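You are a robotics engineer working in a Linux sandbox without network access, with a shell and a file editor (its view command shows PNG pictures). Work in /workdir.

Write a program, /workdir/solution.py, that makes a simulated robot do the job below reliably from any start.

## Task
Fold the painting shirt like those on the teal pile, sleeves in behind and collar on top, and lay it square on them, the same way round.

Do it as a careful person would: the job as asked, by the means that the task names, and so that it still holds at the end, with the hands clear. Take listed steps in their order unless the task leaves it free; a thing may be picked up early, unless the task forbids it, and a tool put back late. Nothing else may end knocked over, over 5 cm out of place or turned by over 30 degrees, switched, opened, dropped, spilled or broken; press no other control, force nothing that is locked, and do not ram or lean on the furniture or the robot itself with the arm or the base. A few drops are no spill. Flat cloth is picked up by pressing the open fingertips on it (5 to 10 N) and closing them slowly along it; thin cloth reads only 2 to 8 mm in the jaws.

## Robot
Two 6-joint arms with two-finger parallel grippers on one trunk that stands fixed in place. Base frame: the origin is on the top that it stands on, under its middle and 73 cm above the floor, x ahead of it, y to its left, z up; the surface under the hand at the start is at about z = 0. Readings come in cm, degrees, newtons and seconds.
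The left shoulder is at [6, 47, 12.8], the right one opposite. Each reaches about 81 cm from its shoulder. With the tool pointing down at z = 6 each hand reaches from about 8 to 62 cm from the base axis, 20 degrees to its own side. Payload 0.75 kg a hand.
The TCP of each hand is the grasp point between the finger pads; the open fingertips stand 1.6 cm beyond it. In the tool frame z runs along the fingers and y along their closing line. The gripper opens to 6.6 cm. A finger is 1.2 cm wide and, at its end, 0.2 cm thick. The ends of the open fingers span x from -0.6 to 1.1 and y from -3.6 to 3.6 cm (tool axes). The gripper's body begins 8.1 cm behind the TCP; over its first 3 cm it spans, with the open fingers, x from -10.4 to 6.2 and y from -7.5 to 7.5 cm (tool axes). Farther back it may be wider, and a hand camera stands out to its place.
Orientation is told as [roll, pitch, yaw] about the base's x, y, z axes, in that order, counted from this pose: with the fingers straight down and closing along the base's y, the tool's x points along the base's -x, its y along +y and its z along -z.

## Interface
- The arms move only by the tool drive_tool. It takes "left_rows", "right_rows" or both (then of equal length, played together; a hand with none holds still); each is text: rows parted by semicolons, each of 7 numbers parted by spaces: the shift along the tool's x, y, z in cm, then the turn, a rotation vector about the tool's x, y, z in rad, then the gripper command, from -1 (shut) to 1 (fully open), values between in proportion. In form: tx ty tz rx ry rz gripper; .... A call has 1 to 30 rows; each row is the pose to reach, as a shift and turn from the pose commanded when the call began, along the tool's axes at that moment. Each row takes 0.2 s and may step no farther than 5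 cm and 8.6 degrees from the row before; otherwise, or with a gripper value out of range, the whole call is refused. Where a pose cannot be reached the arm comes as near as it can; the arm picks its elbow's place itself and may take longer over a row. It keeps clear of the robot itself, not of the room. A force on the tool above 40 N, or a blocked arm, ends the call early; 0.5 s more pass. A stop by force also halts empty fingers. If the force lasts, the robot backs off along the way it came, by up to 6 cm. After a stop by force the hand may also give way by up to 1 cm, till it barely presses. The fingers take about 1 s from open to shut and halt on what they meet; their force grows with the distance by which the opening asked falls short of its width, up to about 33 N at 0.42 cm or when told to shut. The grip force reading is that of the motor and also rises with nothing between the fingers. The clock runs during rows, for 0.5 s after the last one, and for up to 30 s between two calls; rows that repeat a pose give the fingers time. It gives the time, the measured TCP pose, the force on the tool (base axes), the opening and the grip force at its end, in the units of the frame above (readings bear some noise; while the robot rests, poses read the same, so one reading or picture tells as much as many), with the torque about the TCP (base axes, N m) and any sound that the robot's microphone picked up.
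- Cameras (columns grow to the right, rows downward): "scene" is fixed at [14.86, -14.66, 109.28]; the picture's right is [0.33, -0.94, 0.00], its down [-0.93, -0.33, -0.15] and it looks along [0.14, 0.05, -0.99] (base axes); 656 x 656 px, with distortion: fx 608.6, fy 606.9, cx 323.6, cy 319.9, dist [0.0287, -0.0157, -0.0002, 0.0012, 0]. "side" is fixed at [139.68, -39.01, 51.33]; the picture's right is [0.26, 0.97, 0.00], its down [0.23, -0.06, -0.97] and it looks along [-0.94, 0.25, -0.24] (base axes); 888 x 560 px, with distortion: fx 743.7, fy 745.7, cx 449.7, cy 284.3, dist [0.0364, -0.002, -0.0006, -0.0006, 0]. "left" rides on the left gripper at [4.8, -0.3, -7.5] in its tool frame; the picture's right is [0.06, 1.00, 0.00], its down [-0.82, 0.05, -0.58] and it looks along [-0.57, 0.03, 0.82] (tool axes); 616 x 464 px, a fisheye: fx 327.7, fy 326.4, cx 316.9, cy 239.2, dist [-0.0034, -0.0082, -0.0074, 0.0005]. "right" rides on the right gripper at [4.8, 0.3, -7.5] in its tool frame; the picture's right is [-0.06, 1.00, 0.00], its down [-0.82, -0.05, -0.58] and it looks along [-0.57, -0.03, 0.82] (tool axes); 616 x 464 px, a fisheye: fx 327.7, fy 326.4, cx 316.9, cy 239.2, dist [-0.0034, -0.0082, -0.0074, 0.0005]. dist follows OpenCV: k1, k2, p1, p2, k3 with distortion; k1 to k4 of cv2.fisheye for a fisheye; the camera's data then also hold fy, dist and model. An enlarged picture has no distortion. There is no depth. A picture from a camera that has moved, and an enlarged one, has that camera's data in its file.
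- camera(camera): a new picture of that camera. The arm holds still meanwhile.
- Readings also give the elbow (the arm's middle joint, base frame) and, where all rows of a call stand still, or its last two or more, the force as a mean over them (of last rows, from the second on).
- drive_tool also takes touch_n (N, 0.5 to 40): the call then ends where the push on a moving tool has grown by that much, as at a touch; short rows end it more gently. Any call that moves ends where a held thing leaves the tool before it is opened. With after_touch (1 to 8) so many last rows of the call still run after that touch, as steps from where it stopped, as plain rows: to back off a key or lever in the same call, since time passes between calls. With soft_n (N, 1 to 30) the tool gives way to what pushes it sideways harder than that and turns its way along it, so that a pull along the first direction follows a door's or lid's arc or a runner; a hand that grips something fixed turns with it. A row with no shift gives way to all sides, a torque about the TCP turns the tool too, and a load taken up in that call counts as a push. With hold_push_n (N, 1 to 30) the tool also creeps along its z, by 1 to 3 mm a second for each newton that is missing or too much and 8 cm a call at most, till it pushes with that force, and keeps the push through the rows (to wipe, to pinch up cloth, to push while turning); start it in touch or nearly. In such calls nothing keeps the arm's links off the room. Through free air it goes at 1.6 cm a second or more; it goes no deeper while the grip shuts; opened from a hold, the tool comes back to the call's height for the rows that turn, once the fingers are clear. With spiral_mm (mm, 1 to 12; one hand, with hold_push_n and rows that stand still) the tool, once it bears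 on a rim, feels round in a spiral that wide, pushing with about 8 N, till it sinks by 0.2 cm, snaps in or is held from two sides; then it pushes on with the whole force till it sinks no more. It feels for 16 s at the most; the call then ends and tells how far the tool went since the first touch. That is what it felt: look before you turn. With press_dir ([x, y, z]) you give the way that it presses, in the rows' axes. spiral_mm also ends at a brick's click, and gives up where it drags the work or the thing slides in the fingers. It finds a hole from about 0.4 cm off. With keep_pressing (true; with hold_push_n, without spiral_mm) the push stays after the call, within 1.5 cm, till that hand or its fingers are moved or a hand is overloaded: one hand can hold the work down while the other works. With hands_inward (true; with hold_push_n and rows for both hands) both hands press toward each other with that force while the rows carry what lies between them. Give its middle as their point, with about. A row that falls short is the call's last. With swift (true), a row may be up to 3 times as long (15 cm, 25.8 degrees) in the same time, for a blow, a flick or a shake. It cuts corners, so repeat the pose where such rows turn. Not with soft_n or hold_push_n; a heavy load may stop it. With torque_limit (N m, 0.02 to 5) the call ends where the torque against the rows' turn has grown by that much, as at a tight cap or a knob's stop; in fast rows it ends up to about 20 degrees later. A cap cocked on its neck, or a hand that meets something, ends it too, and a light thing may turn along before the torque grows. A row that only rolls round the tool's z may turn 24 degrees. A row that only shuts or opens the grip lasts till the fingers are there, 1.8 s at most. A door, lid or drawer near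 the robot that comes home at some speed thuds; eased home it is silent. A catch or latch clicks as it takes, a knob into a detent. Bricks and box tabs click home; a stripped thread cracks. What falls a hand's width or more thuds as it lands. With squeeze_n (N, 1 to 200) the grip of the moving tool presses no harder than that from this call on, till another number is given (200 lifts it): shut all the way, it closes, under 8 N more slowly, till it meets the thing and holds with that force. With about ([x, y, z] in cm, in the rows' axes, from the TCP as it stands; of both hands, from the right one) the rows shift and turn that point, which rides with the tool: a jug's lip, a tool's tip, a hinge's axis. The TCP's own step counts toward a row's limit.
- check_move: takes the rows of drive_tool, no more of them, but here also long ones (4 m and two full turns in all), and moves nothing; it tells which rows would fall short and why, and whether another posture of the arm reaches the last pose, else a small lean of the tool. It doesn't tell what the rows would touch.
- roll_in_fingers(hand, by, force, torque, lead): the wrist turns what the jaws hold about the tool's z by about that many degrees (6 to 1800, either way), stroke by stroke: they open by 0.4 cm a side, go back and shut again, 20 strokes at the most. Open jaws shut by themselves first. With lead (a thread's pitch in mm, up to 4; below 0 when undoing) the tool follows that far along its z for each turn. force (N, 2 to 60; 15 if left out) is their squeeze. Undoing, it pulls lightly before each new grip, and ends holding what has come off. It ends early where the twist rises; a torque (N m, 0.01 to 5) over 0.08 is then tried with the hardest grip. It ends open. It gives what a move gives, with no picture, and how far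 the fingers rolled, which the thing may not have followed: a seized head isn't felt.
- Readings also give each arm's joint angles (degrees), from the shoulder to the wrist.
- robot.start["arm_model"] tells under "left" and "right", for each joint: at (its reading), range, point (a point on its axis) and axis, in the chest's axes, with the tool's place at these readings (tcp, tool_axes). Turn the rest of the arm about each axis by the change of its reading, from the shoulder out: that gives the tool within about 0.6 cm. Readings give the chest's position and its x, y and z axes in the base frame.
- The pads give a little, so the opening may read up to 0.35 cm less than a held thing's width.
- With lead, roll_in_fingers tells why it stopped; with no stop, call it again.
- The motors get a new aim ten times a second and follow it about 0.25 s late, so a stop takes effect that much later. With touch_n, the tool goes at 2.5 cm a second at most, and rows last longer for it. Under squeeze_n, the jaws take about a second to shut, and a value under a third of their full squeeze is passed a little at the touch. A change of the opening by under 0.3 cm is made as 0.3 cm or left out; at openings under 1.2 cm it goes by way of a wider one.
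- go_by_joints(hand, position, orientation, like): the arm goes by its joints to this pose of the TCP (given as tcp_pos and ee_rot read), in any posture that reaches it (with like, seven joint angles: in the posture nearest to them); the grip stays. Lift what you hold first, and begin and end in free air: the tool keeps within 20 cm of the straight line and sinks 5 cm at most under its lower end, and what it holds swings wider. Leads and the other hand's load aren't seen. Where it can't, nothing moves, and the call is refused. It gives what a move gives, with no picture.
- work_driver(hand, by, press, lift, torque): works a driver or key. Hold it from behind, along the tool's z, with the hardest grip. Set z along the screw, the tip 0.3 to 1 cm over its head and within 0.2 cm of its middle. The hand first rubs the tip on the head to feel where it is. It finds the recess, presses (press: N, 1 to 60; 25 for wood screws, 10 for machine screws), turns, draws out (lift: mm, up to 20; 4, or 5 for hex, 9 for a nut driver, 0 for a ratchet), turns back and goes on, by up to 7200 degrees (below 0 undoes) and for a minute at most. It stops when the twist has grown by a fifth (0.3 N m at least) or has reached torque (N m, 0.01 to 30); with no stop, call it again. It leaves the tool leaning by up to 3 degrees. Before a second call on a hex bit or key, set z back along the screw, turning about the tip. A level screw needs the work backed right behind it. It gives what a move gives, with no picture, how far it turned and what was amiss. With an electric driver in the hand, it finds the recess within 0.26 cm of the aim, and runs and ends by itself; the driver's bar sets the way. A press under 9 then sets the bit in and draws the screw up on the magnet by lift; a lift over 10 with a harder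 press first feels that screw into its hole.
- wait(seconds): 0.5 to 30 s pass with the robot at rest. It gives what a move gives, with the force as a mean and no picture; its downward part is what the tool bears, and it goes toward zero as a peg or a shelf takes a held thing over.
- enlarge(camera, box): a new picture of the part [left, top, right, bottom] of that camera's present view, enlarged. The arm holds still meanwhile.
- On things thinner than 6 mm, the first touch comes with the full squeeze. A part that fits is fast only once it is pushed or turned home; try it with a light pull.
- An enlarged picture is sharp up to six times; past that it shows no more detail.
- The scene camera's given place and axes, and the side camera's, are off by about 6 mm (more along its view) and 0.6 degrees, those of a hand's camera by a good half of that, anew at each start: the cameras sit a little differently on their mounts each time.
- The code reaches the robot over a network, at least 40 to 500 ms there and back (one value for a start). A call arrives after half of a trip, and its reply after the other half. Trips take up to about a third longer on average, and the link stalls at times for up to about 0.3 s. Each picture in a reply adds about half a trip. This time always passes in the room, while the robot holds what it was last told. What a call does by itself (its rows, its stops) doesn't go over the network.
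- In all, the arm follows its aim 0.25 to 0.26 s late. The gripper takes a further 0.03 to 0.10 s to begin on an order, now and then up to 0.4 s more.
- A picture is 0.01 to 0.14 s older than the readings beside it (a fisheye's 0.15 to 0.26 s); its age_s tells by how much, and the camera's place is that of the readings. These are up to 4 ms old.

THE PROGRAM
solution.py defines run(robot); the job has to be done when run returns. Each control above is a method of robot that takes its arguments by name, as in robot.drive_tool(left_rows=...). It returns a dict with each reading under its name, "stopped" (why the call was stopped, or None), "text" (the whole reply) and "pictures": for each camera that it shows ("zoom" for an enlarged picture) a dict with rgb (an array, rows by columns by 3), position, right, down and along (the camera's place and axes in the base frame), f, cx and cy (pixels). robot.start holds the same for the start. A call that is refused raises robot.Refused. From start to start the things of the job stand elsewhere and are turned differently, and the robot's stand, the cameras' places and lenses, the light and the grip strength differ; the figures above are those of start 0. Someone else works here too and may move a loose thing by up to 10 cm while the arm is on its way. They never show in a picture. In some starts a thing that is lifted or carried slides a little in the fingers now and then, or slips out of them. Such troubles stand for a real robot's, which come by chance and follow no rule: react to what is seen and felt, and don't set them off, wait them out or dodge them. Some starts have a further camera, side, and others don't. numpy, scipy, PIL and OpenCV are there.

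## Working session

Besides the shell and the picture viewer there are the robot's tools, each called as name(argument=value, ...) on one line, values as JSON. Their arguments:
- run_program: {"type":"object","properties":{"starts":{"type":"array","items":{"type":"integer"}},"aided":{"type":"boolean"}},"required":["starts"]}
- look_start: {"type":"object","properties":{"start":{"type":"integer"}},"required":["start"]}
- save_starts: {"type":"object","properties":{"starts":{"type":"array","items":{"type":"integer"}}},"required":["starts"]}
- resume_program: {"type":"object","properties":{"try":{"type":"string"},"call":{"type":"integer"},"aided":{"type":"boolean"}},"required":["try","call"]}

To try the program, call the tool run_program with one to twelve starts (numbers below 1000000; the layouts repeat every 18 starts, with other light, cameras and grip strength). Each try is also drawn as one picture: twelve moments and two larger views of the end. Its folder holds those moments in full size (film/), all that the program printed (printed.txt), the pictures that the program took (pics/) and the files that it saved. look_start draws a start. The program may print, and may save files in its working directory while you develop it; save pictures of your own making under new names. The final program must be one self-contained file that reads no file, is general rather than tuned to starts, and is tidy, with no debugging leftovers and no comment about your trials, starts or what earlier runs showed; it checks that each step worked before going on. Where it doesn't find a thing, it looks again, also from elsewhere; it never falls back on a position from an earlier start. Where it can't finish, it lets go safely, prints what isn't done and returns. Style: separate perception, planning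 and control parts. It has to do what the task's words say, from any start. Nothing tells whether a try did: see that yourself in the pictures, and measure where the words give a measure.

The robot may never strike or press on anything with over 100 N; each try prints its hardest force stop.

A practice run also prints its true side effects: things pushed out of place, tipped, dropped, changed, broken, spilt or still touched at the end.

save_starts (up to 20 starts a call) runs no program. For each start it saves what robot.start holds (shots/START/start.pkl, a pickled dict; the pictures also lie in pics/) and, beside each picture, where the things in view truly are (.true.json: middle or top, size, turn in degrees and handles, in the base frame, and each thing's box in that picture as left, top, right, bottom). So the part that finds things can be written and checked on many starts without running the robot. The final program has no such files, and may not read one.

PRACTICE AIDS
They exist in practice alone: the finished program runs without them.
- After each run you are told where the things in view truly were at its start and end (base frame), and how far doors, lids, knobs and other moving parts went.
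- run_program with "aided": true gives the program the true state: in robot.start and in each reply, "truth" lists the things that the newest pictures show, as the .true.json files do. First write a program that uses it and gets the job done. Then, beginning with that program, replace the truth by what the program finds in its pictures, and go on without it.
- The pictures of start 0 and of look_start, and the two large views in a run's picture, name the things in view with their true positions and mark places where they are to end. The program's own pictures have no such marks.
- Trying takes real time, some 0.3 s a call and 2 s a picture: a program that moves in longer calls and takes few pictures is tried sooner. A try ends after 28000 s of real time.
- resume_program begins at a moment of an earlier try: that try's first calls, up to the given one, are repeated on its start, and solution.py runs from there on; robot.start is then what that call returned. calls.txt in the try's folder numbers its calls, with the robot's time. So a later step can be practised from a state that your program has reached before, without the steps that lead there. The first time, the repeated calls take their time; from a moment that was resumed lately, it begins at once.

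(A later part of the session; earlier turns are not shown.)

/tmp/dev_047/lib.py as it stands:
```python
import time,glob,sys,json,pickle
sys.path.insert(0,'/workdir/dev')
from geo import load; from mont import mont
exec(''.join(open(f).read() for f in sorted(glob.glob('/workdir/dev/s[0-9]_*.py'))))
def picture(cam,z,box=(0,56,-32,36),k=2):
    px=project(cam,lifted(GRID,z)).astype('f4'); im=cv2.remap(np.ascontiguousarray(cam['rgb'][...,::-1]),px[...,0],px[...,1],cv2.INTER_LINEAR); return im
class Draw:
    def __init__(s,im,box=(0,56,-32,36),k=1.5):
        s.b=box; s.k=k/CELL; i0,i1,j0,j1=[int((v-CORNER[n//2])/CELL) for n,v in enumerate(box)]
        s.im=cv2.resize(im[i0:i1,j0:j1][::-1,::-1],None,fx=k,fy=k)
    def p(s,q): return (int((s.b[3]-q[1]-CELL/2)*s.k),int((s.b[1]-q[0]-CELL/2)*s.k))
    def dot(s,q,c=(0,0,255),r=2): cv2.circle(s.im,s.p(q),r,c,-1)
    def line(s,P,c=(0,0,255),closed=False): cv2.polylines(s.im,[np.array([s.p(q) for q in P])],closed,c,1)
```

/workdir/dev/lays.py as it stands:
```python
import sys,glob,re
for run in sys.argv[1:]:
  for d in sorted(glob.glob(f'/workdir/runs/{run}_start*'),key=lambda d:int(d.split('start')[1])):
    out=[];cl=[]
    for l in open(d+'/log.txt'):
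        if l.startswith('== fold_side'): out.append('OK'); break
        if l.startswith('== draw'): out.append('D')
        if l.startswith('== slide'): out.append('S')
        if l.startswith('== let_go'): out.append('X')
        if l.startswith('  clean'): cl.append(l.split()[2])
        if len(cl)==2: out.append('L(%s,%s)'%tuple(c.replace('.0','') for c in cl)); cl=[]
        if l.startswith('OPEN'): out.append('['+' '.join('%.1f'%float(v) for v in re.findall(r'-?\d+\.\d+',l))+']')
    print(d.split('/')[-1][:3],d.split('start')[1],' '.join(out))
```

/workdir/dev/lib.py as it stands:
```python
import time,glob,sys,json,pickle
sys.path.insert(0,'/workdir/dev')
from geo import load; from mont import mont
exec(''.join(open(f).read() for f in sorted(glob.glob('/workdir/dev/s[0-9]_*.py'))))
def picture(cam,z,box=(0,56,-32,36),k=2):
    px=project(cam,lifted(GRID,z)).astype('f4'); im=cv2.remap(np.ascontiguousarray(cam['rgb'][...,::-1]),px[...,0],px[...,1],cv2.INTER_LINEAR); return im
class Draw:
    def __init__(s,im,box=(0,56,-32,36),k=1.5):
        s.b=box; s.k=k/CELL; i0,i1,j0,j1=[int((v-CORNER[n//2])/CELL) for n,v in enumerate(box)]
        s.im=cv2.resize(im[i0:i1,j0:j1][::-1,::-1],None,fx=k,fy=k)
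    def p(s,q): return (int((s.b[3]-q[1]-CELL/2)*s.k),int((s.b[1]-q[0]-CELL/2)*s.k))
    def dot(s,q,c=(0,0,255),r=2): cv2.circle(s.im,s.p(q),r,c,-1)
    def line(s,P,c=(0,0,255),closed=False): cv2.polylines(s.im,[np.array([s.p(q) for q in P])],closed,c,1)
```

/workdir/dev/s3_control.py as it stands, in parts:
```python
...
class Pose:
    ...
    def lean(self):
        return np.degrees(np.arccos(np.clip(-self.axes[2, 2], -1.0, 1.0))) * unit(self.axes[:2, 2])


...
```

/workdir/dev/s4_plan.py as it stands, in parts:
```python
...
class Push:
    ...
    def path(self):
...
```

View /workdir/dev/m1.png

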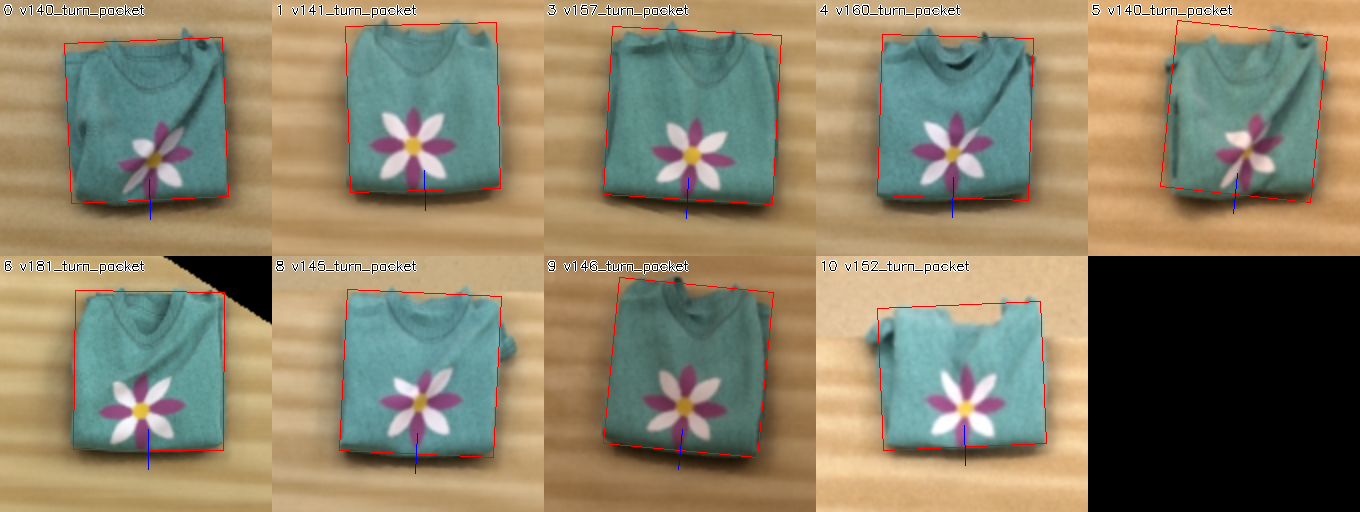

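View /workdir/runs/050_start0/film.png

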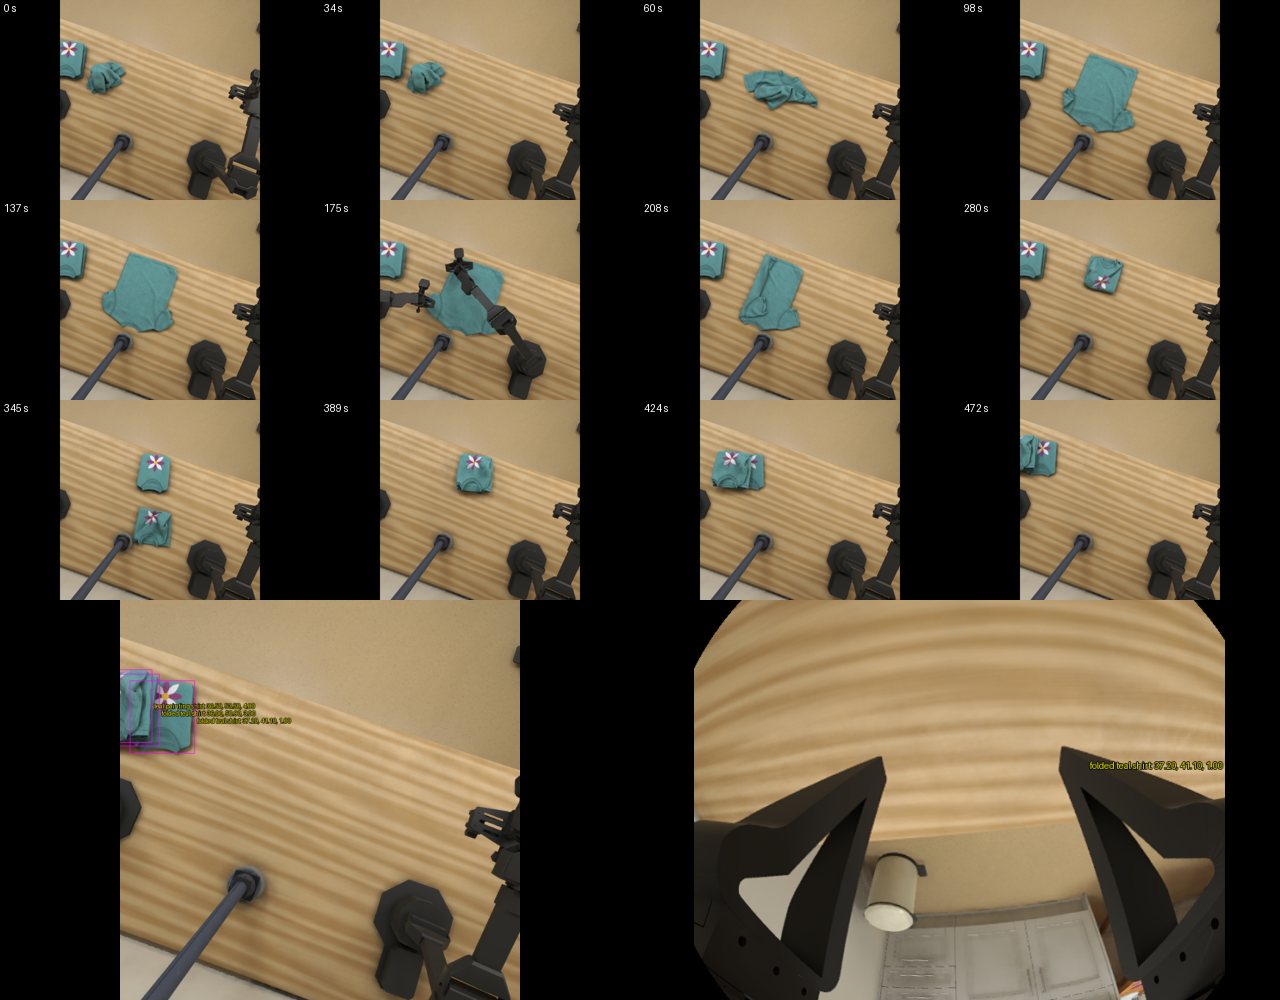

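```bash
cd /workdir && cat > dev/cuffs.py <<'E'
import sys,glob,re,numpy as np
for run in sys.argv[1:]:
  for d in sorted(glob.glob(f'/workdir/runs/{run}_start*'),key=lambda d:int(d.split('start')[1])):
    L=open(d+'/log.txt').read().splitlines()
    for i,l in enumerate(L):
      if not l.startswith('== fold_in_half'): continue
      looks=[x for x in L[i:] if x.startswith('look')][:2]
      if len(looks)<2: continue
      st=[x for x in L[i:] if x.startswith('STRIP')][0]; o=eval(st.split()[1]); h=np.radians(o[2]); A=np.array([[np.cos(h),np.sin(h)],[-np.sin(h),np.cos(h)]])
      C=[np.array(eval(re.search(r'corners(\S+)',x)[1])) for x in looks]; C=[(c[:,:2]-o[:2])@A.T for c in C]
      top=[re.search(r'top(\S+)',x)[1] for x in looks]
      pin=[re.search(r'o([\d.]+)$',x)[1] for x in L[i:i+25] if 'pinched' in x]
      var=[x for x in L if x.startswith('VARIANT')]
      print(d.split('/')[-1][:3],d.split('start')[1],'top',top,'R',C[0][2].round(1),'->',C[1][2].round(1),'L',C[0][3].round(1),'->',C[1][3].round(1),'hem',C[1][:2].round(1).tolist(),pin)
E
python3 dev/cuffs.py 047 049 050; B=0,54,-14,22 S=0.95 C=5 python3 dev/b.py 050 fold_in_half 0
```

```text
047 0 top ['3.3', '3.8'] R [11.2  2.1] -> [34.6 -4.6] L [10.3 -4.8] -> [32.5  0.3] hem [[44.2, 5.7], [43.1, -13.2]] ['0.50']
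047 1 top ['3.0', '4.3'] R [7.2 3.1] -> [33.7 -6.9] L [ 8.2 -3.2] -> [27.9  0.4] hem [[42.8, -0.2], [40.6, -10.7]] ['0.24']
047 2 top ['3.6', '3.7'] R [7.3 4.6] -> [7.5 5. ] L [ 9.  -2.8] -> [ 9.  -2.4] hem [[39.4, 12.0], [40.5, -8.6]] []
047 2 top ['3.7', '3.7'] R [7.2 4.4] -> [7.6 4.6] L [ 8.8 -3. ] -> [ 9.3 -2.7] hem [[38.9, 12.2], [40.6, -8.6]] []
047 4 top ['3.1', '3.1'] R [7.4 2.5] -> [7.9 2.7] L [ 8.5 -2.3] -> [ 8.9 -2.2] hem [[40.1, 12.1], [40.4, -2.2]] ['0.43']
047 4 top ['3.1', '3.9'] R [6.7 2.5] -> [37.7 -2.4] L [ 7.7 -2.3] -> [37.  -0.6] hem [[40.4, 12.2], [40.5, -2.2]] ['0.43']
047 7 top ['3.5', '4.9'] R [6.3 3.6] -> [27.6 -1.5] L [14.4 10.4] -> [33.7 12.7] hem [[44.6, 9.9], [39.2, -9.1]] ['0.22']
047 8 top ['2.9', '4.7'] R [8.6 2.5] -> [38.  -0.8] L [ 9.7 -3.1] -> [31.4  2.1] hem [[43.0, 13.3], [41.5, -11.2]] ['0.49']
047 10 top ['3.3', '4.5'] R [9.2 2.1] -> [39.2 -4.3] L [10.  -1.9] -> [30.3  3. ] hem [[40.1, 15.0], [41.0, -11.4]] ['0.32']
050 0 top ['2.9', '6.6'] R [11.5  4.5] -> [34.2 -3.6] L [10.3 -4.7] -> [31.6 -0.2] hem [[44.0, 4.4], [43.1, -8.8]] ['0.24', '0.48']
050 1 top ['3.7', '4.1'] R [7.7 2.9] -> [34.9 -2.9] L [ 8.4 -4.1] -> [29.6  0.3] hem [[42.3, 5.2], [40.8, -8.0]] ['0.21', '0.48']
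050 3 top ['3.1', '3.8'] R [10.2  1.9] -> [29.6 -2. ] L [11.8  0.3] -> [37.7  2.3] hem [[43.6, 4.8], [44.0, -5.4]] ['0.41', '0.41']
050 4 top ['3.2', '4.3'] R [9.6 0.6] -> [35.6 -1.5] L [ 9.5 -3.5] -> [33.5  0.5] hem [[43.3, 3.6], [42.3, -4.9]] ['0.55', '0.47']
050 5 top ['3.6', '5.7'] R [9.2 2.7] -> [38.2 -1.1] L [ 9.8 -3.9] -> [31.4 -1. ] hem [[43.8, 3.7], [40.1, -9.8]] ['0.27', '0.46']
050 6 top ['3.4', '5.0'] R [8.6 3.8] -> [33.8 -7.6] L [ 9.8 -5.1] -> [31.8 -2.3] hem [[42.7, 1.5], [43.0, -4.9]] ['0.23', '0.31']
050 8 top ['3.1', '4.4'] R [9.3 3.6] -> [34.4 -4. ] L [ 9.4 -4.7] -> [34.6 -1. ] hem [[43.5, 2.6], [39.4, -12.1]] ['0.42', '0.42']
050 9 top ['3.7', '4.3'] R [9.2 4.2] -> [28.3  1.1] L [ 8.1 -3.4] -> [35.2  1.8] hem [[42.8, 2.3], [43.1, -4.5]] ['0.34', '0.00', '0.34']
050 10 top ['3.7', '3.8'] R [12.2  3.2] -> [35.8 -1.3] L [10.3 -1.9] -> [38.3  6.8] hem [[39.0, 12.1], [43.4, -6.9]] ['0.20', '0.24']
```

View /workdir/dev/m1.png

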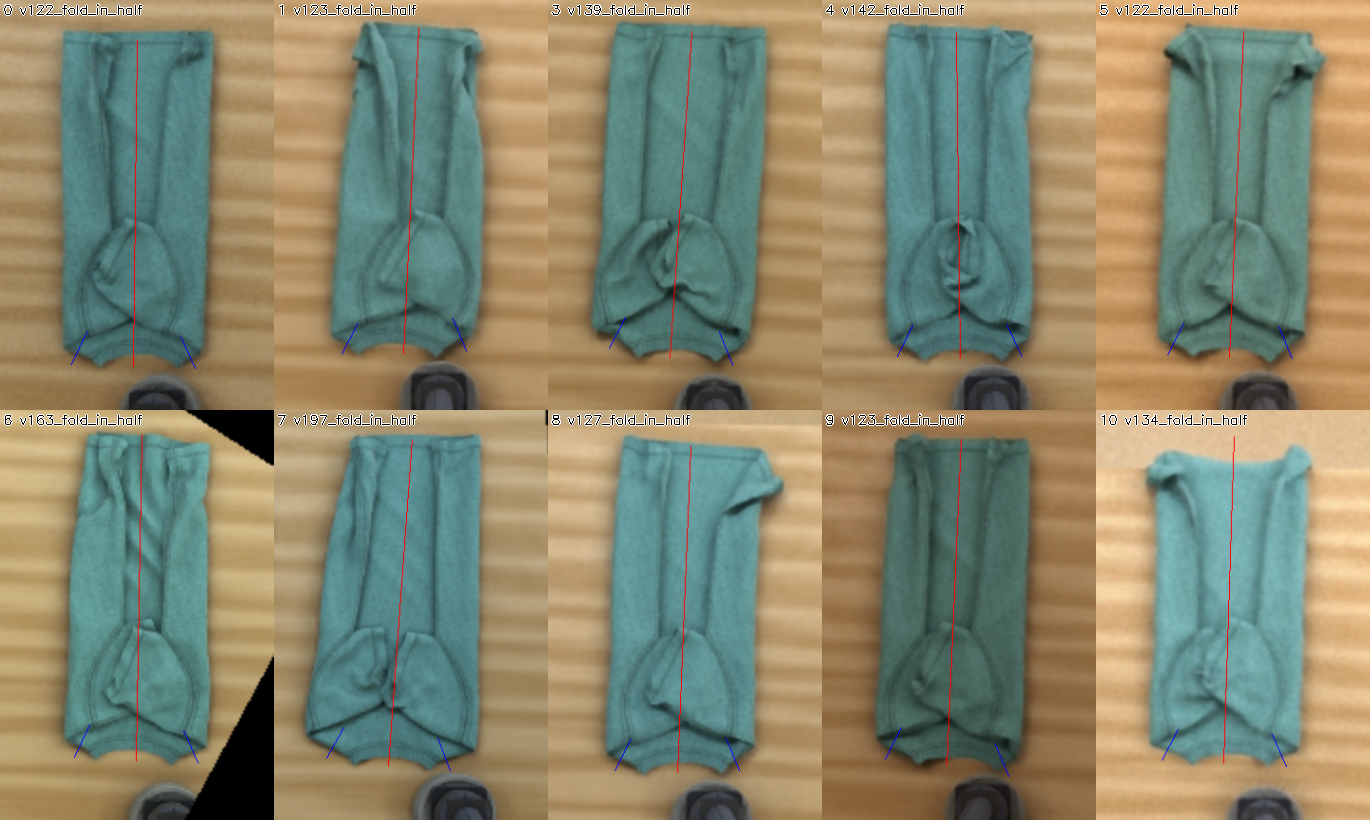

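```bash
cd /workdir && python3 dev/lays.py 049 050; ONLY=2,6,7 B=0,56,-30,30 S=0.5 C=6 python3 dev/b.py 050 lay_out 99
python3 - <<'E'
import glob,re,numpy as np
rows=[]
for d in sorted(glob.glob('/workdir/runs/050_start*'),key=lambda d:int(d.split('start')[1])):
    step='';out={'l':[],'r':[]}
    for l in open(d+'/log.txt'):
        if l.startswith('== '): step=l.split()[1]
        m=re.match(r'  pinched (\w)(\S+) want\S+ lean(\S+) o(\S+)',l)
        if m and step in('lay_out','slide_shirt','fold_side','draw_apart'):
            t=eval(m[2]); ln=eval(m[3]); sh=np.array([6,47 if m[1]=='l' else -47])
            out[m[1]].append((round(np.linalg.norm(np.array(t[:2])-sh)),round(np.linalg.norm(ln)),t[2]))
    for h in 'lr': print(d[-2:],h,' '.join('%d/%d:%.1f'%o for o in sorted(out[h])))
E
```

```text
049 0 
049 1 
050 0 D L(15.5,17) [0.0 0.5 1.5 0.0] L(17,17) [0.0 0.4 0.3 0.0] OK
050 1 D L(17,17) [4.0 0.2 4.3 0.1] L(17,13) [0.0 0.7 0.2 0.0] OK
050 2 D L(9,17) [4.6 1.1 1.5 0.0] L(17,9.5) [3.2 1.2 2.4 0.0] L(17,9.5) [1.5 1.2 0.5 0.0] L(17,11) [1.3 1.3 2.1 0.0] L(17,11.5) [0.1 1.0 1.9 0.0] L(17,12.5)
050 3 D L(7.5,17) X L(8,17) [3.6 0.7 3.1 0.0] L(17,17) [0.0 0.5 0.2 0.0] OK
050 4 D L(7.5,17) [3.0 1.1 2.9 0.0] L(16.5,10.5) [0.1 0.9 2.3 0.0] L(17,13.5) [0.0 0.5 0.8 0.0] OK
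050 5 D L(14,17) [0.1 0.3 1.8 0.0] L(17,17) [0.0 0.3 0.2 0.0] OK
050 6 D L(12.5,17) [0.0 0.5 1.6 0.0] L(17,16.5) [0.0 0.2 0.0 0.0] OK
050 7 D L(7.5,17) [7.0 0.9 3.6 0.0] L(17,17) [0.7 0.7 2.4 0.0] L(7.5,17) [0.2 1.1 0.8 0.0] L(14.5,17) [0.0 0.5 0.0 0.0] OK
050 8 D L(17,17) [0.2 0.1 3.9 0.0] L(17,13.5) [0.1 0.3 0.4 0.0] OK
050 9 D L(13.5,17) [0.2 0.5 6.5 0.0] L(17,15.5) [0.0 0.5 0.4 0.0] OK
050 10 D D L(16.5,17) [6.9 0.8 5.0 0.5] L(17,12) [0.4 0.7 0.2 0.0] OK
050 11 D L(7.5,17) [6.3 0.8 6.2 0.0] D [2.7 0.2 6.1 0.0] L(17,17) X [2.5 0.2 6.2 0.0] L(17,17) X [2.6 0.2 6.1 0.0] L(17,17) X [2.7 0.2 6.1 0.0] L(17,17) X
t0 l 33/6:0.6 35/0:0.4 43/0:0.3 44/0:0.4 66/32:0.8
t0 r 34/11:-0.1 35/0:-0.1 45/0:-0.1 67/37:0.6
t1 l 33/4:0.5 35/0:0.4 41/0:0.3 45/0:0.4 66/32:0.4
t1 r 35/0:0.1 38/17:0.2 42/0:0.3 67/37:0.3
t2 l 34/7:0.4 34/11:0.5 34/16:0.6 36/13:0.6 36/21:0.7 41/2:0.2
t2 r 37/4:0.2 38/6:0.2 38/11:0.5 40/7:0.3 42/2:0.2 45/16:0.6 47/0:0.1
t3 l 37/0:0.1 37/20:0.4 41/15:0.2 42/11:0.1 67/35:1.0
t3 r 36/0:0.2 38/0:0.2 51/8:0.4 52/10:0.4 60/8:0.4 66/37:0.8
t4 l 35/6:0.1 35/17:0.4 36/0:-0.1 39/14:0.5 66/35:0.2
t4 r 37/0:0.2 37/3:0.2 41/7:0.2 52/13:0.3 59/6:0.3 67/38:0.4
t5 l 34/13:0.8 35/0:0.6 46/4:0.6 65/30:0.9
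t5 r 34/7:0.2 35/0:0.1 45/4:0.1 57/0:-0.0 65/31:0.6
t6 l 34/11:0.4 35/0:0.1 36/0:-0.0 42/4:0.2 65/28:1.3 65/29:0.8
t6 r 35/0:0.1 35/4:0.2 48/3:0.2 65/30:0.6
t7 l 37/0:0.0 39/4:0.2 39/27:0.5 46/30:0.4 51/13:0.2 67/35:0.8
t7 r 31/17:0.6 32/16:0.7 36/0:0.3 36/0:0.4 49/10:0.5 56/0:0.4 66/38:0.5
t8 l 34/9:0.2 36/0:0.1 39/0:0.2 41/0:0.2 65/32:0.4
t8 r 35/0:0.3 35/7:0.3 36/22:0.8 43/0:0.2 65/32:1.1
t9 l 35/0:0.3 35/0:0.4 40/0:0.2 42/4:0.4 66/32:1.0
t9 r 35/0:-0.0 35/7:0.2 47/4:0.1 66/34:0.4
10 l 33/10:0.3 36/0:0.0 60/12:0.1 65/32:1.1
10 r 26/0:0.4 36/0:0.0 36/0:0.2 38/22:0.2 50/0:-0.0 65/34:0.6
11 l 41/13:0.0
11 r 35/0:0.4 50/8:0.4 59/4:0.3
```

View /workdir/dev/m1.png

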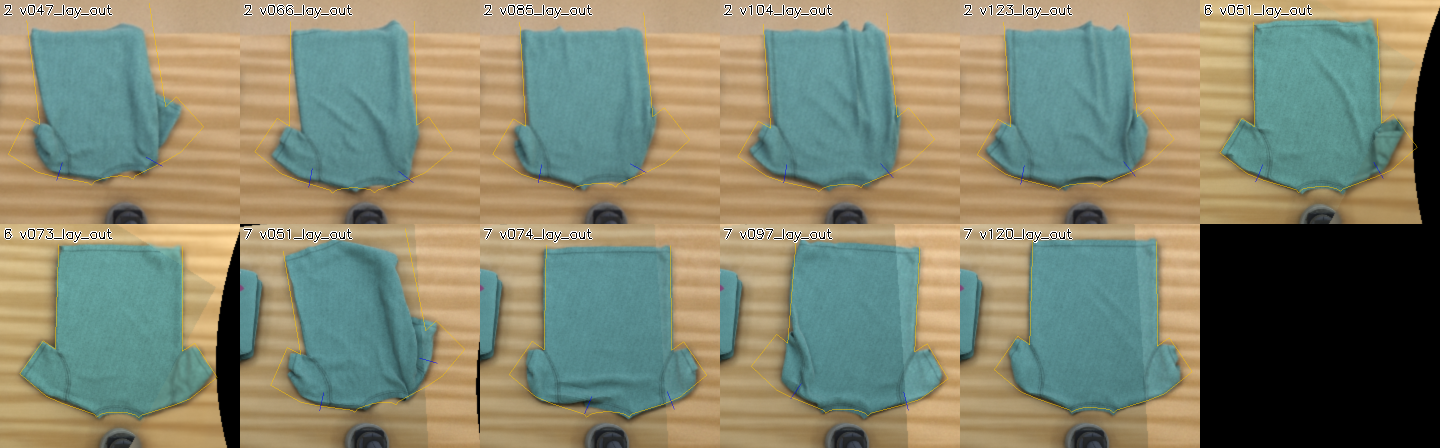

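```bash
cd /workdir && for s in 0 1 4; do echo "## $s"; sed -n '/== turn_packet/,/== dock_pile/p' runs/050_start$s/log.txt | grep -v "^look\|^box" | cut -c1-150 | tail -9; sed -n '/== dock_pile/,$p' runs/050_start$s/log.txt | grep  "PACKET\|^stack\|pushes\|pinched\|REL" | cut -c1-150 | head -9; done; sed -n '/== dock_pile/,$p' runs/050_start1/log.txt | grep drive | cut -c1-200 | head; cat dev/t5.py; ONLY=0,1,4 B=-8,56,-36,24 S=0.8 C=3 python3 dev/b.py 050 dock_pile 0
```

```text
## 0
    drive #147 t291.6 n4 8.0 r tip[33.2,3.4,0.2] err[-0.4,0.2,-0.8] F[-8.0,-13.0,10.0] o0.48 
  pinched r[33.5,3.3,0.1] want[33.5,3.2] lean[5.0,0.0] o0.48
    drive #148 t298.0 n30  r tip[-1.3,-25.4,1.0] err[-1.6,2.6,-0.9] F[3.0,8.0,-2.0] o0.36  right hand out of reach, approached as far as the arm can: 
    drive #149 t304.9 n30  r tip[21.9,-16.6,2.4] err[-0.1,0.1,0.6] F[-4.0,-7.0,-1.0] o0.34 
    drive #150 t306.5 n4  r tip[20.7,-12.2,2.5] err[-0.1,0.1,0.7] F[-3.0,-8.0,0.0] o0.32 
    drive #151 t307.5 n1  r tip[20.6,-12.2,2.5] err[-0.2,0.3,0.7] F[-2.0,-3.0,-0.0] o0.32 
    drive #152 t308.8 n2  r tip[21.9,-11.6,2.5] err[-0.3,0.3,0.7] F[-4.0,-9.0,0.0] o2.98 
    drive #153 t310.8 n6  r tip[23.2,-11.1,11.7] err[-0.3,0.2,0.8] F[0.0,-0.0,-6.0] o2.98 
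== dock_pile #153 t311 real 1344
PACKET [12.7,-12.8,10.6] [19.8,20.2] length 1.42 width 0.57 sticking out 0.42 hollow 0.29 off the middle 0.47
stack [34.0,47.7,15.0] true ['[33.0,46.5,11.0]', '[34.0,47.7,14.0]']
pushes l28 w-90 s-7 l53 t-3 c1.4 ->[39.1,-5.5,11.6]
stack [39.8,16.4,13.4] true ['[38.8,15.6,12.0]', '[39.9,16.5,12.0]']
pushes l28 w-90 s-9 l21 t-2 c1.6 ->[41.0,-5.0,11.6]
stack [42.9,-3.0,11.6] true ['[42.0,-3.8,11.0]', '[43.0,-3.0,11.0]']
PACKET [12.7,-12.8,9.6] [19.9,20.1] length 1.38 width 0.53 sticking out 0.34 hollow 0.32 off the middle 0.54
  pinched l[18.7,-4.3,1.2] want[18.7,-4.3] lean[-4.0,-21.0] o0.68
  pinched r[21.4,-18.8,0.1] want[21.2,-18.9] lean[-10.0,19.0] o0.50
## 1
    drive #148 t254.4 n4 8.0 r tip[34.0,2.7,0.2] err[-0.6,-0.0,-0.8] F[-9.0,-10.0,5.0] o0.42 
  pinched r[34.5,2.5,0.2] want[34.6,2.8] lean[5.0,0.0] o0.42
    drive #149 t260.9 n30  r tip[-1.4,-25.2,1.7] err[0.4,1.6,-0.1] F[-0.0,2.0,4.0] o0.42  right hand out of reach, approached as far as the arm can: r
    drive #150 t267.5 n30  r tip[22.4,-18.5,1.6] err[-0.2,0.0,-0.2] F[-3.0,-6.0,-0.0] o0.39 
    drive #151 t269.2 n6  r tip[21.2,-11.8,1.6] err[0.0,0.1,-0.2] F[-2.0,-8.0,0.0] o0.39 
    drive #152 t270.0 n1  r tip[21.2,-11.6,1.6] err[-0.0,0.2,-0.2] F[0.0,-2.0,1.0] o0.39 
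    drive #153 t271.0 n2  r tip[22.4,-11.2,1.6] err[-0.1,0.1,-0.2] F[-4.0,-8.0,-0.0] o3.06 
    drive #154 t272.8 n6  r tip[23.8,-10.3,10.8] err[-0.1,0.3,0.0] F[-0.0,-0.0,-5.0] o3.06 
== dock_pile #154 t273 real 1259
PACKET [12.5,-14.2,11.5] [21.1,18.6] length 0.83 width 0.15 sticking out 0.27 hollow 0.55 off the middle 0.40
stack [31.8,48.1,-7.1] true ['[29.8,48.5,-11.0]', '[30.8,48.1,-8.0]']
pushes l28 w-90 s2 l53 t24 c-0.9 ->[38.1,-4.3,16.5]
stack [29.5,16.1,4.8] true ['[27.2,15.7,3.0]', '[28.3,16.2,3.0]']
pushes l28 w-90 s8 l22 t12 c-2.1 ->[36.7,-4.8,16.5]
## 4
    drive #167 t285.1 n4 8.0 r tip[33.1,4.8,0.3] err[-0.3,0.2,-0.7] F[-8.0,-11.0,5.0] o0.35 
  pinched r[33.6,4.4,0.3] want[33.7,4.7] lean[5.0,4.0] o0.35
    drive #168 t291.4 n30  r tip[-1.0,-25.5,1.4] err[-0.7,2.4,-0.4] F[3.0,7.0,4.0] o0.35  right hand out of reach, approached as far as the arm can: r
    drive #169 t297.9 n30  r tip[22.0,-17.7,1.7] err[-0.2,-0.2,-0.1] F[-2.0,-6.0,0.0] o0.35 
    drive #170 t299.5 n5  r tip[20.6,-12.3,1.6] err[-0.3,-0.3,-0.2] F[-3.0,-7.0,1.0] o0.35 
    drive #171 t300.3 n1  r tip[20.7,-11.9,1.6] err[-0.4,-0.2,-0.2] F[-3.0,-8.0,1.0] o0.35 
    drive #172 t301.2 n2  r tip[22.0,-11.3,1.6] err[-0.4,-0.2,-0.2] F[-4.0,-8.0,-0.0] o3.00 
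    drive #173 t303.0 n6  r tip[23.5,-10.6,10.9] err[-0.3,-0.0,0.1] F[0.0,0.0,-5.0] o3.00 
== dock_pile #173 t303 real 1336
PACKET [12.4,-14.1,7.8] [20.5,18.9] length 1.09 width 0.00 sticking out 0.60 hollow 0.41 off the middle 0.01
stack [31.2,37.8,-1.2] true ['[30.0,38.3,-5.0]', '[31.0,38.4,-2.0]']
pushes l28 w-90 s3 l44 t14 c-1.1 ->[38.6,-5.8,12.8]
stack [31.8,14.4,6.6] true ['[30.2,14.1,5.0]', '[31.5,14.7,5.0]']
pushes l28 w-90 s4 l21 t6 c-1.2 ->[37.2,-6.2,12.8]
stack [35.0,-5.6,13.3] true ['[33.4,-6.4,12.0]', '[34.6,-5.5,12.0]']
pushes l28 w-90 s11 l10 t-11 c-0.6 ->[38.4,-15.0,2.8]
stack [36.3,-13.9,3.8] true ['[34.7,-14.3,3.0]', '[36.0,-13.9,3.0]']
pushes r28 w90 s-14 l8 t9 c1.0 ->[37.2,-6.2,12.8]
    drive #159 t279.3 n5  l tip[32.5,61.4,1.4] err[-0.1,0.0,0.2] F[0.0,1.0,4.0] o6.60 
    drive #160 t285.9 n30  l tip[30.7,28.4,1.2] err[-0.0,-0.1,0.0] F[-5.0,3.0,2.0] o6.60 
    drive #161 t287.6 n6  l tip[30.4,28.0,1.2] err[-0.2,-0.1,-0.0] F[7.0,-4.0,-4.0] o6.60 
    drive #162 t288.8 n3  l tip[30.7,27.9,12.5] err[0.2,-0.3,0.3] F[1.0,-0.0,-6.0] o6.60 
    drive #166 t294.1 n5  l tip[26.4,29.2,1.1] err[0.0,0.0,-0.1] F[-2.0,9.0,21.0] o6.60 
    drive #167 t295.1 n30  l tip[26.5,28.6,1.1] err[-4.2,21.3,-0.1] F[3.0,-1.0,0.0] o6.60 stopped in row 3 (left hand): the force on the tool passed its limit at 40 N (the readings are from after the 
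from lib import *; from clear import *
def show(paths):
    if len(paths)==2: print('  gap',[round(float(gap(l,r,SHOULDER)),1) for l,r in zip(paths['left'],paths['right'])])
    for h in paths: print('  ',h,'mast %.1f floor %.1f'%(min(mast(h,p,SHOULDER) for p in paths[h]),min(floor(h,p,SHOULDER) for p in paths[h])),'yaw %.0f %.0f'%(paths[h][0].yaw,paths[h][-1].yaw),np.round([paths[h][0].tip,paths[h][-1].tip]).tolist(),'lean',[round(np.linalg.norm(p.lean)) for p in paths[h]])
def sp(x,y,h):
    place=Place(np.array([x,y],float),h); return Spread(place,polygon_mask(place.points(WHOLE_SHIRT)))
def G(P): return {h:p.pose.shifted(at_height(-p.out*p.opening/2,0)) for h,p in P.items()}
import lib
for lib.HEM_GRIP in (40,):
  for own in HANDS:
    s=sp(6,-9*SIDE[own],0); grips=G(side_pinches(s,own))
    print('fold',own); show({h:[grips[h]]+p for h,p in side_fold_paths(s.place,working_place(own,3),own,grips).items()})
for s,own,f in ((sp(7,0,0),'left',()),(sp(6,-3,0),'right',(1,))):
    print('slide',own); show(slide_paths(s,working_place(own,9),f))
for y in (3,):
    s=sp(6,y,0); P=collar_pinches(s); print('half'); show({h:[P[h].pose]+p for h,p in half_fold_paths(s,G(P)).items()})
pk=Packet(Place(np.array([41.,3]),178.),PILE_HALF,0,0); g=G({'right':tow_pinch(pk)})['right']; print('tow'); p=tow_path(pk,g); show({'right':[g]+p}); print([round(q.yaw) for q in p], np.round([q.tip[:2] for q in p[::3]]).tolist())
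pk=Packet(Place(DOCK.point(-26.9),25.),PILE_HALF,0,0); g=G(corner_pinches(pk)); print('climb',pk.place); show({h:[g[h]]+p for h,p in climb_paths(pk,g,DOCK).items()})
import json
cloth=outline(polygon_mask(pk.place.points(PILE_HALF*[[1,1],[1,-1],[-1,-1],[-1,1]])))[::4]
def S(r): return r and ' | '.join('%s w%d s%d l%.0f t%.0f c%.1f'%(p.pusher()[0][0]+str(int(p.pusher()[1])),wrapped(p.way-p.slant),p.slant,p.length,p.turn,p.contact) for p in r)
for s in range(18):
    T=sum([[v for v in (lambda d: d if isinstance(d,list) else [x for y in d.values() if isinstance(y,list) for x in y])(json.load(open(f'/workdir/shots/{s}/pics/000_{c}.true.json'))) if isinstance(v,dict)] for c in ('scene','side','left')],[])
    t=[t for t in T if 'folded' in t['name']][0]; home=Place(np.array(t['centre'][:2]),wrapped(t['yaw']-90)); b=np.maximum([41.5,42],home.origin+1.5)
    t0=time.time(); r=plan_pushes(home,dock_goals(pk.place),b,cloth); t1=time.time(); r2=plan_pushes(DOCK,goals_near(home),b)
    print(s,np.round([*home.origin,home.heading]),S(r),'%.1f'%(t1-t0),' <<>> ',S(r2),'%.1f'%(time.time()-t1))
```

View /workdir/dev/m1.png

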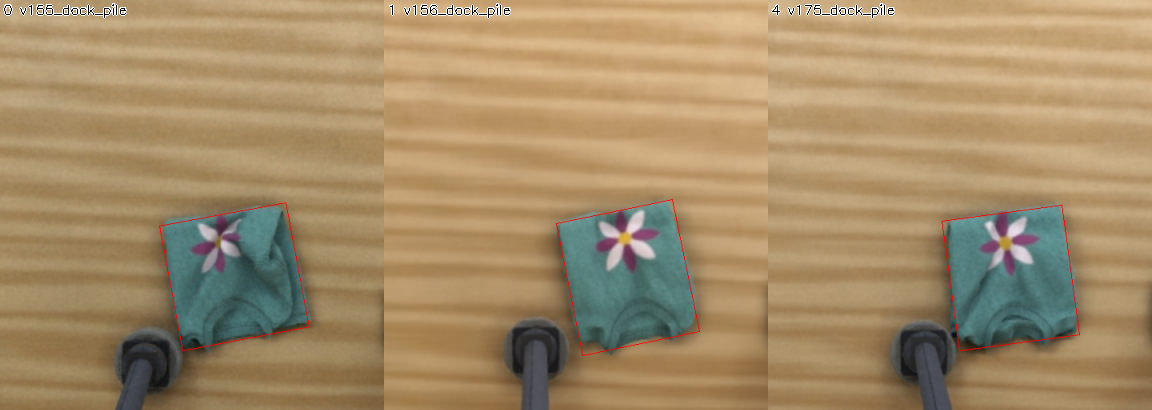

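```bash
cd /workdir && ls runs/050_start0/pics | grep -v json | sed -n '20,60p' | tr '\n' ' '; python3 - <<'E'
import cv2,numpy as np,glob,sys
sys.path.insert(0,'dev')
im=cv2.imread('runs/050_start0/v170_lay_on_pile.png'); H,W=im.shape[:2]
def crop(im,x0,x1,y0,y1,k): return cv2.resize(im[int(H-(x1+8)*8):int(H-(x0+8)*8),int(W-(y1+50)*8):int(W-(y0+50)*8)],None,fx=k,fy=k,interpolation=cv2.INTER_CUBIC)
a=crop(cv2.imread('runs/050_start4/'+sorted(glob.glob('runs/050_start4/v*dock*'))[3].split('/')[-1]),20,52,-22,10,2)
b=crop(cv2.imread('runs/050_start0/v192_laid.png'),27,59,-20,12,2)
s=cv2.imread('runs/050_start0/pics/223_side.png')
cv2.imwrite('dev/m1.png',np.vstack([np.hstack([a,b]),cv2.resize(s[250:450,300:620],(1024,640),interpolation=cv2.INTER_CUBIC)]))
E
```

```text
099_right.png 116_scene.png 126_scene.png 130_right.png 131_left.png 147_scene.png 151_left.png 152_right.png 167_scene.png 170_right.png 183_scene.png 184_scene.png 192_scene.png 198_scene.png 199_scene.png 203_left.png 204_right.png 221_right.png 223_side.png 224_scene.png 231_scene.png 237_scene.png 243_scene.png 246_left.png 253_scene.png 256_left.png 260_left.png 262_side.png 
```

View /workdir/dev/m1.png

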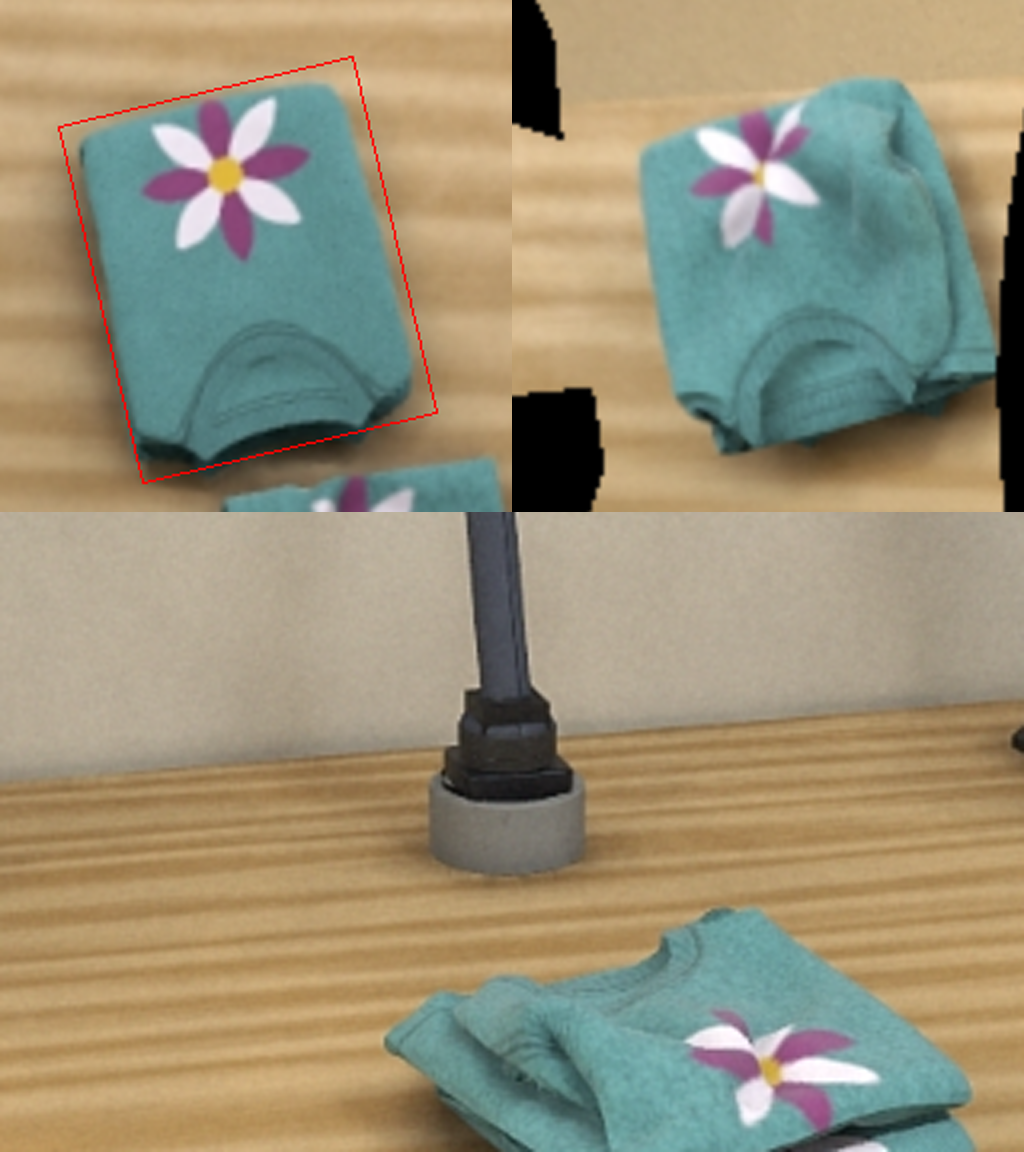

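```bash
cd /workdir && cat dev/lib.py dev/clear.py; head -30 runs/050_start0/calls.txt; cat runs/050_start0/pics/167_scene.json | head -c 700; grep -h "VARIANT\|STRIP" runs/050_start*/log.txt | cut -c1-200
```

```text
import time,glob,sys,json,pickle
sys.path.insert(0,'/workdir/dev')
from geo import load; from mont import mont
exec(''.join(open(f).read() for f in sorted(glob.glob('/workdir/dev/s[0-9]_*.py'))))
def picture(cam,z,box=(0,56,-32,36),k=2):
    px=project(cam,lifted(GRID,z)).astype('f4'); im=cv2.remap(np.ascontiguousarray(cam['rgb'][...,::-1]),px[...,0],px[...,1],cv2.INTER_LINEAR); return im
class Draw:
    def __init__(s,im,box=(0,56,-32,36),k=1.5):
        s.b=box; s.k=k/CELL; i0,i1,j0,j1=[int((v-CORNER[n//2])/CELL) for n,v in enumerate(box)]
        s.im=cv2.resize(im[i0:i1,j0:j1][::-1,::-1],None,fx=k,fy=k)
    def p(s,q): return (int((s.b[3]-q[1]-CELL/2)*s.k),int((s.b[1]-q[0]-CELL/2)*s.k))
    def dot(s,q,c=(0,0,255),r=2): cv2.circle(s.im,s.p(q),r,c,-1)
    def line(s,P,c=(0,0,255),closed=False): cv2.polylines(s.im,[np.array([s.p(q) for q in P])],closed,c,1)
import numpy as np
def caps(hand,p,SH):
    A=p.axes; T=p.position; L=lambda x,y,z:T+A@np.array([x,y,z],float)
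    W=L(0,0,-20); d=W-SH[hand]; n=np.linalg.norm(d); u=d/n
    up=np.array([0,0,1.])-u*u[2]; up/=np.linalg.norm(up); E=SH[hand]+d/2+up*np.sqrt(max(30.3**2-n*n/4,0))
    return [(L(0,-5.5,-9.6),L(0,5.5,-9.6),2.4),(L(-8.2,0,-9.6),L(4.2,0,-8.5),2.3),(L(0,0,-9.6),W,3.2),(W,E,3.2),(E,SH[hand],4),(L(0,0,1),L(0,0,-8),1.5)]
def seg(a,b,c,d):
    s=np.linspace(0,1,15)[:,None]; P=a+s*(b-a); Q=c+s*(d-c); return np.linalg.norm(P[:,None]-Q[None],axis=-1).min()
def gap(pl,pr,SH): return min(seg(a,b,c,d)-r-q for a,b,r in caps('left',pl,SH) for c,d,q in caps('right',pr,SH))
def mast(hand,p,SH): return min(seg(a,b,np.zeros(3),np.array([7,-7,50.]))-r-2 for a,b,r in caps(hand,p,SH))
def floor(hand,p,SH): return min(min(a[2],b[2])-r for a,b,r in caps(hand,p,SH)[:4])
1 1.3 s go_by_joints
2 3.2 s go_by_joints
3 4.8 s drive_tool
4 8.4 s go_by_joints
5 12.0 s go_by_joints
6 12.2 s camera
7 16.0 s go_by_joints
8 19.6 s go_by_joints
9 23.2 s go_by_joints
10 26.7 s go_by_joints
11 27.0 s camera
12 30.6 s go_by_joints
13 34.3 s go_by_joints
14 35.8 s drive_tool
15 36.1 s camera
16 36.9 s camera
17 39.4 s go_by_joints
18 41.0 s drive_tool
19 41.4 s camera
20 42.8 s drive_tool
21 44.0 s drive_tool
22 45.8 s drive_tool
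23 47.4 s drive_tool
24 53.0 s drive_tool
25 54.6 s drive_tool
26 56.7 s drive_tool
27 59.5 s go_by_joints
28 59.8 s camera
29 62.1 s go_by_joints
30 64.5 s go_by_joints
{"position": [14.86, -14.66, 109.28], "right": [0.3308, -0.9437, 0.0], "down": [-0.9327, -0.3269, -0.1526], "along": [0.144, 0.0505, -0.9883], "f": 608.6, "cx": 323.6, "cy": 319.9, "fy": 606.9, "dist": [0.0287, -0.0157, -0.0002, 0.0012, 0], "model": "radial", "age_s": 0.023}VARIANT 0 40 2 9.3 /workdir/runs/050_start0
STRIP [5.7,4.3,-0.6] width 0.07 bulge 0.26 dent 0.14 length 0.37 [9.1,9.4,9.2,9.5,9.6,9.9,9.7] [9.1,9.3,9.3,9.7,9.6,9.8,10.0]
VARIANT 1 40 0 9.3 /workdir/runs/050_start1
STRIP [7.3,4.8,-2.6] width 0.09 bulge 0.25 dent 0.62 length 0.03 [9.5,9.8,9.3,9.3,8.8,8.1,8.1] [9.2,9.7,9.4,9.4,8.9,7.9,8.1]
    LOG('VARIANT',s,HEM_GRIP,HEM_STROKE,HEM_LINE,os.getcwd()); _run(robot)
VARIANT 10 37 1 9.6 /workdir/runs/050_start10
STRIP [7.4,5.0,-1.9] width 0.27 bulge 0.86 dent 0.12 length 1.10 [9.7,9.9,9.6,9.5,9.7,9.9,9.9] [9.7,9.8,9.9,9.7,9.7,9.8,10.1]
    LOG('VARIANT',s,HEM_GRIP,HEM_STROKE,HEM_LINE,os.getcwd()); _run(robot)
VARIANT 11 38 1 9.6 /workdir/runs/050_start11
    LOG('VARIANT',s,HEM_GRIP,HEM_STROKE,HEM_LINE,os.getcwd()); _run(robot)
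VARIANT 2 37 2 9.9 /workdir/runs/050_start2
    LOG('VARIANT',s,HEM_GRIP,HEM_STROKE,HEM_LINE,os.getcwd()); _run(robot)
VARIANT 3 40 2 9.9 /workdir/runs/050_start3
STRIP [6.8,5.8,-3.7] width 0.80 bulge 0.21 dent 0.14 length 0.27 [10.7,10.5,9.9,10.3,10.4,10.3,10.2] [10.3,10.5,10.3,10.2,10.3,10.2,10.0]
    LOG('VARIANT',s,HEM_GRIP,HEM_STROKE,HEM_LINE,os.getcwd()); _run(robot)
VARIANT 4 40 0 9.9 /workdir/runs/050_start4
STRIP [6.6,3.7,0.7] width 0.09 bulge 0.25 dent 0.15 length 0.23 [9.3,9.5,9.5,9.4,9.3,9.2,9.2] [9.1,9.7,9.5,9.3,9.1,9.5,9.8]
    LOG('VARIANT',s,HEM_GRIP,HEM_STROKE,HEM_LINE,os.getcwd()); _run(robot)
VARIANT 5 37 0 9.3 /workdir/runs/050_start5
STRIP [6.8,4.3,-2.4] width 0.05 bulge 0.61 dent 0.07 length 0.10 [9.5,9.7,9.5,9.5,9.2,9.3,10.0] [9.4,9.7,9.5,9.5,9.4,9.2,10.7]
    LOG('VARIANT',s,HEM_GRIP,HEM_STROKE,HEM_LINE,os.getcwd()); _run(robot)
VARIANT 6 37 2 9.3 /workdir/runs/050_start6
STRIP [7.6,3.9,-1.0] width 0.45 bulge 0.31 dent 0.52 length 0.00 [9.5,9.1,8.9,9.1,8.9,8.3,7.4] [9.2,9.4,9.0,8.9,8.8,8.2,8.8]
    LOG('VARIANT',s,HEM_GRIP,HEM_STROKE,HEM_LINE,os.getcwd()); _run(robot)
VARIANT 7 40 1 9.6 /workdir/runs/050_start7
STRIP [7.1,6.8,-4.2] width 0.82 bulge 0.58 dent 0.72 length 0.23 [11.2,11.0,10.2,10.4,9.9,9.3,8.0] [11.3,11.2,10.5,10.3,9.9,9.4,9.0]
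    LOG('VARIANT',s,HEM_GRIP,HEM_STROKE,HEM_LINE,os.getcwd()); _run(robot)
VARIANT 8 37 0 9.9 /workdir/runs/050_start8
STRIP [6.2,4.8,-2.3] width 0.02 bulge 1.51 dent 0.13 length 0.10 [9.5,9.4,9.2,9.4,9.7,9.4,9.1] [9.7,9.6,9.5,9.3,9.3,9.1,10.8]
    LOG('VARIANT',s,HEM_GRIP,HEM_STROKE,HEM_LINE,os.getcwd()); _run(robot)
VARIANT 9 39 1 9.6 /workdir/runs/050_start9
STRIP [7.0,5.4,-2.5] width 0.07 bulge 0.24 dent 0.26 length 0.07 [9.4,9.6,9.4,9.4,9.4,9.2,8.5] [9.6,9.6,9.3,9.3,9.3,9.3,9.0]
    LOG('VARIANT',s,HEM_GRIP,HEM_STROKE,HEM_LINE,os.getcwd()); _run(robot)
```

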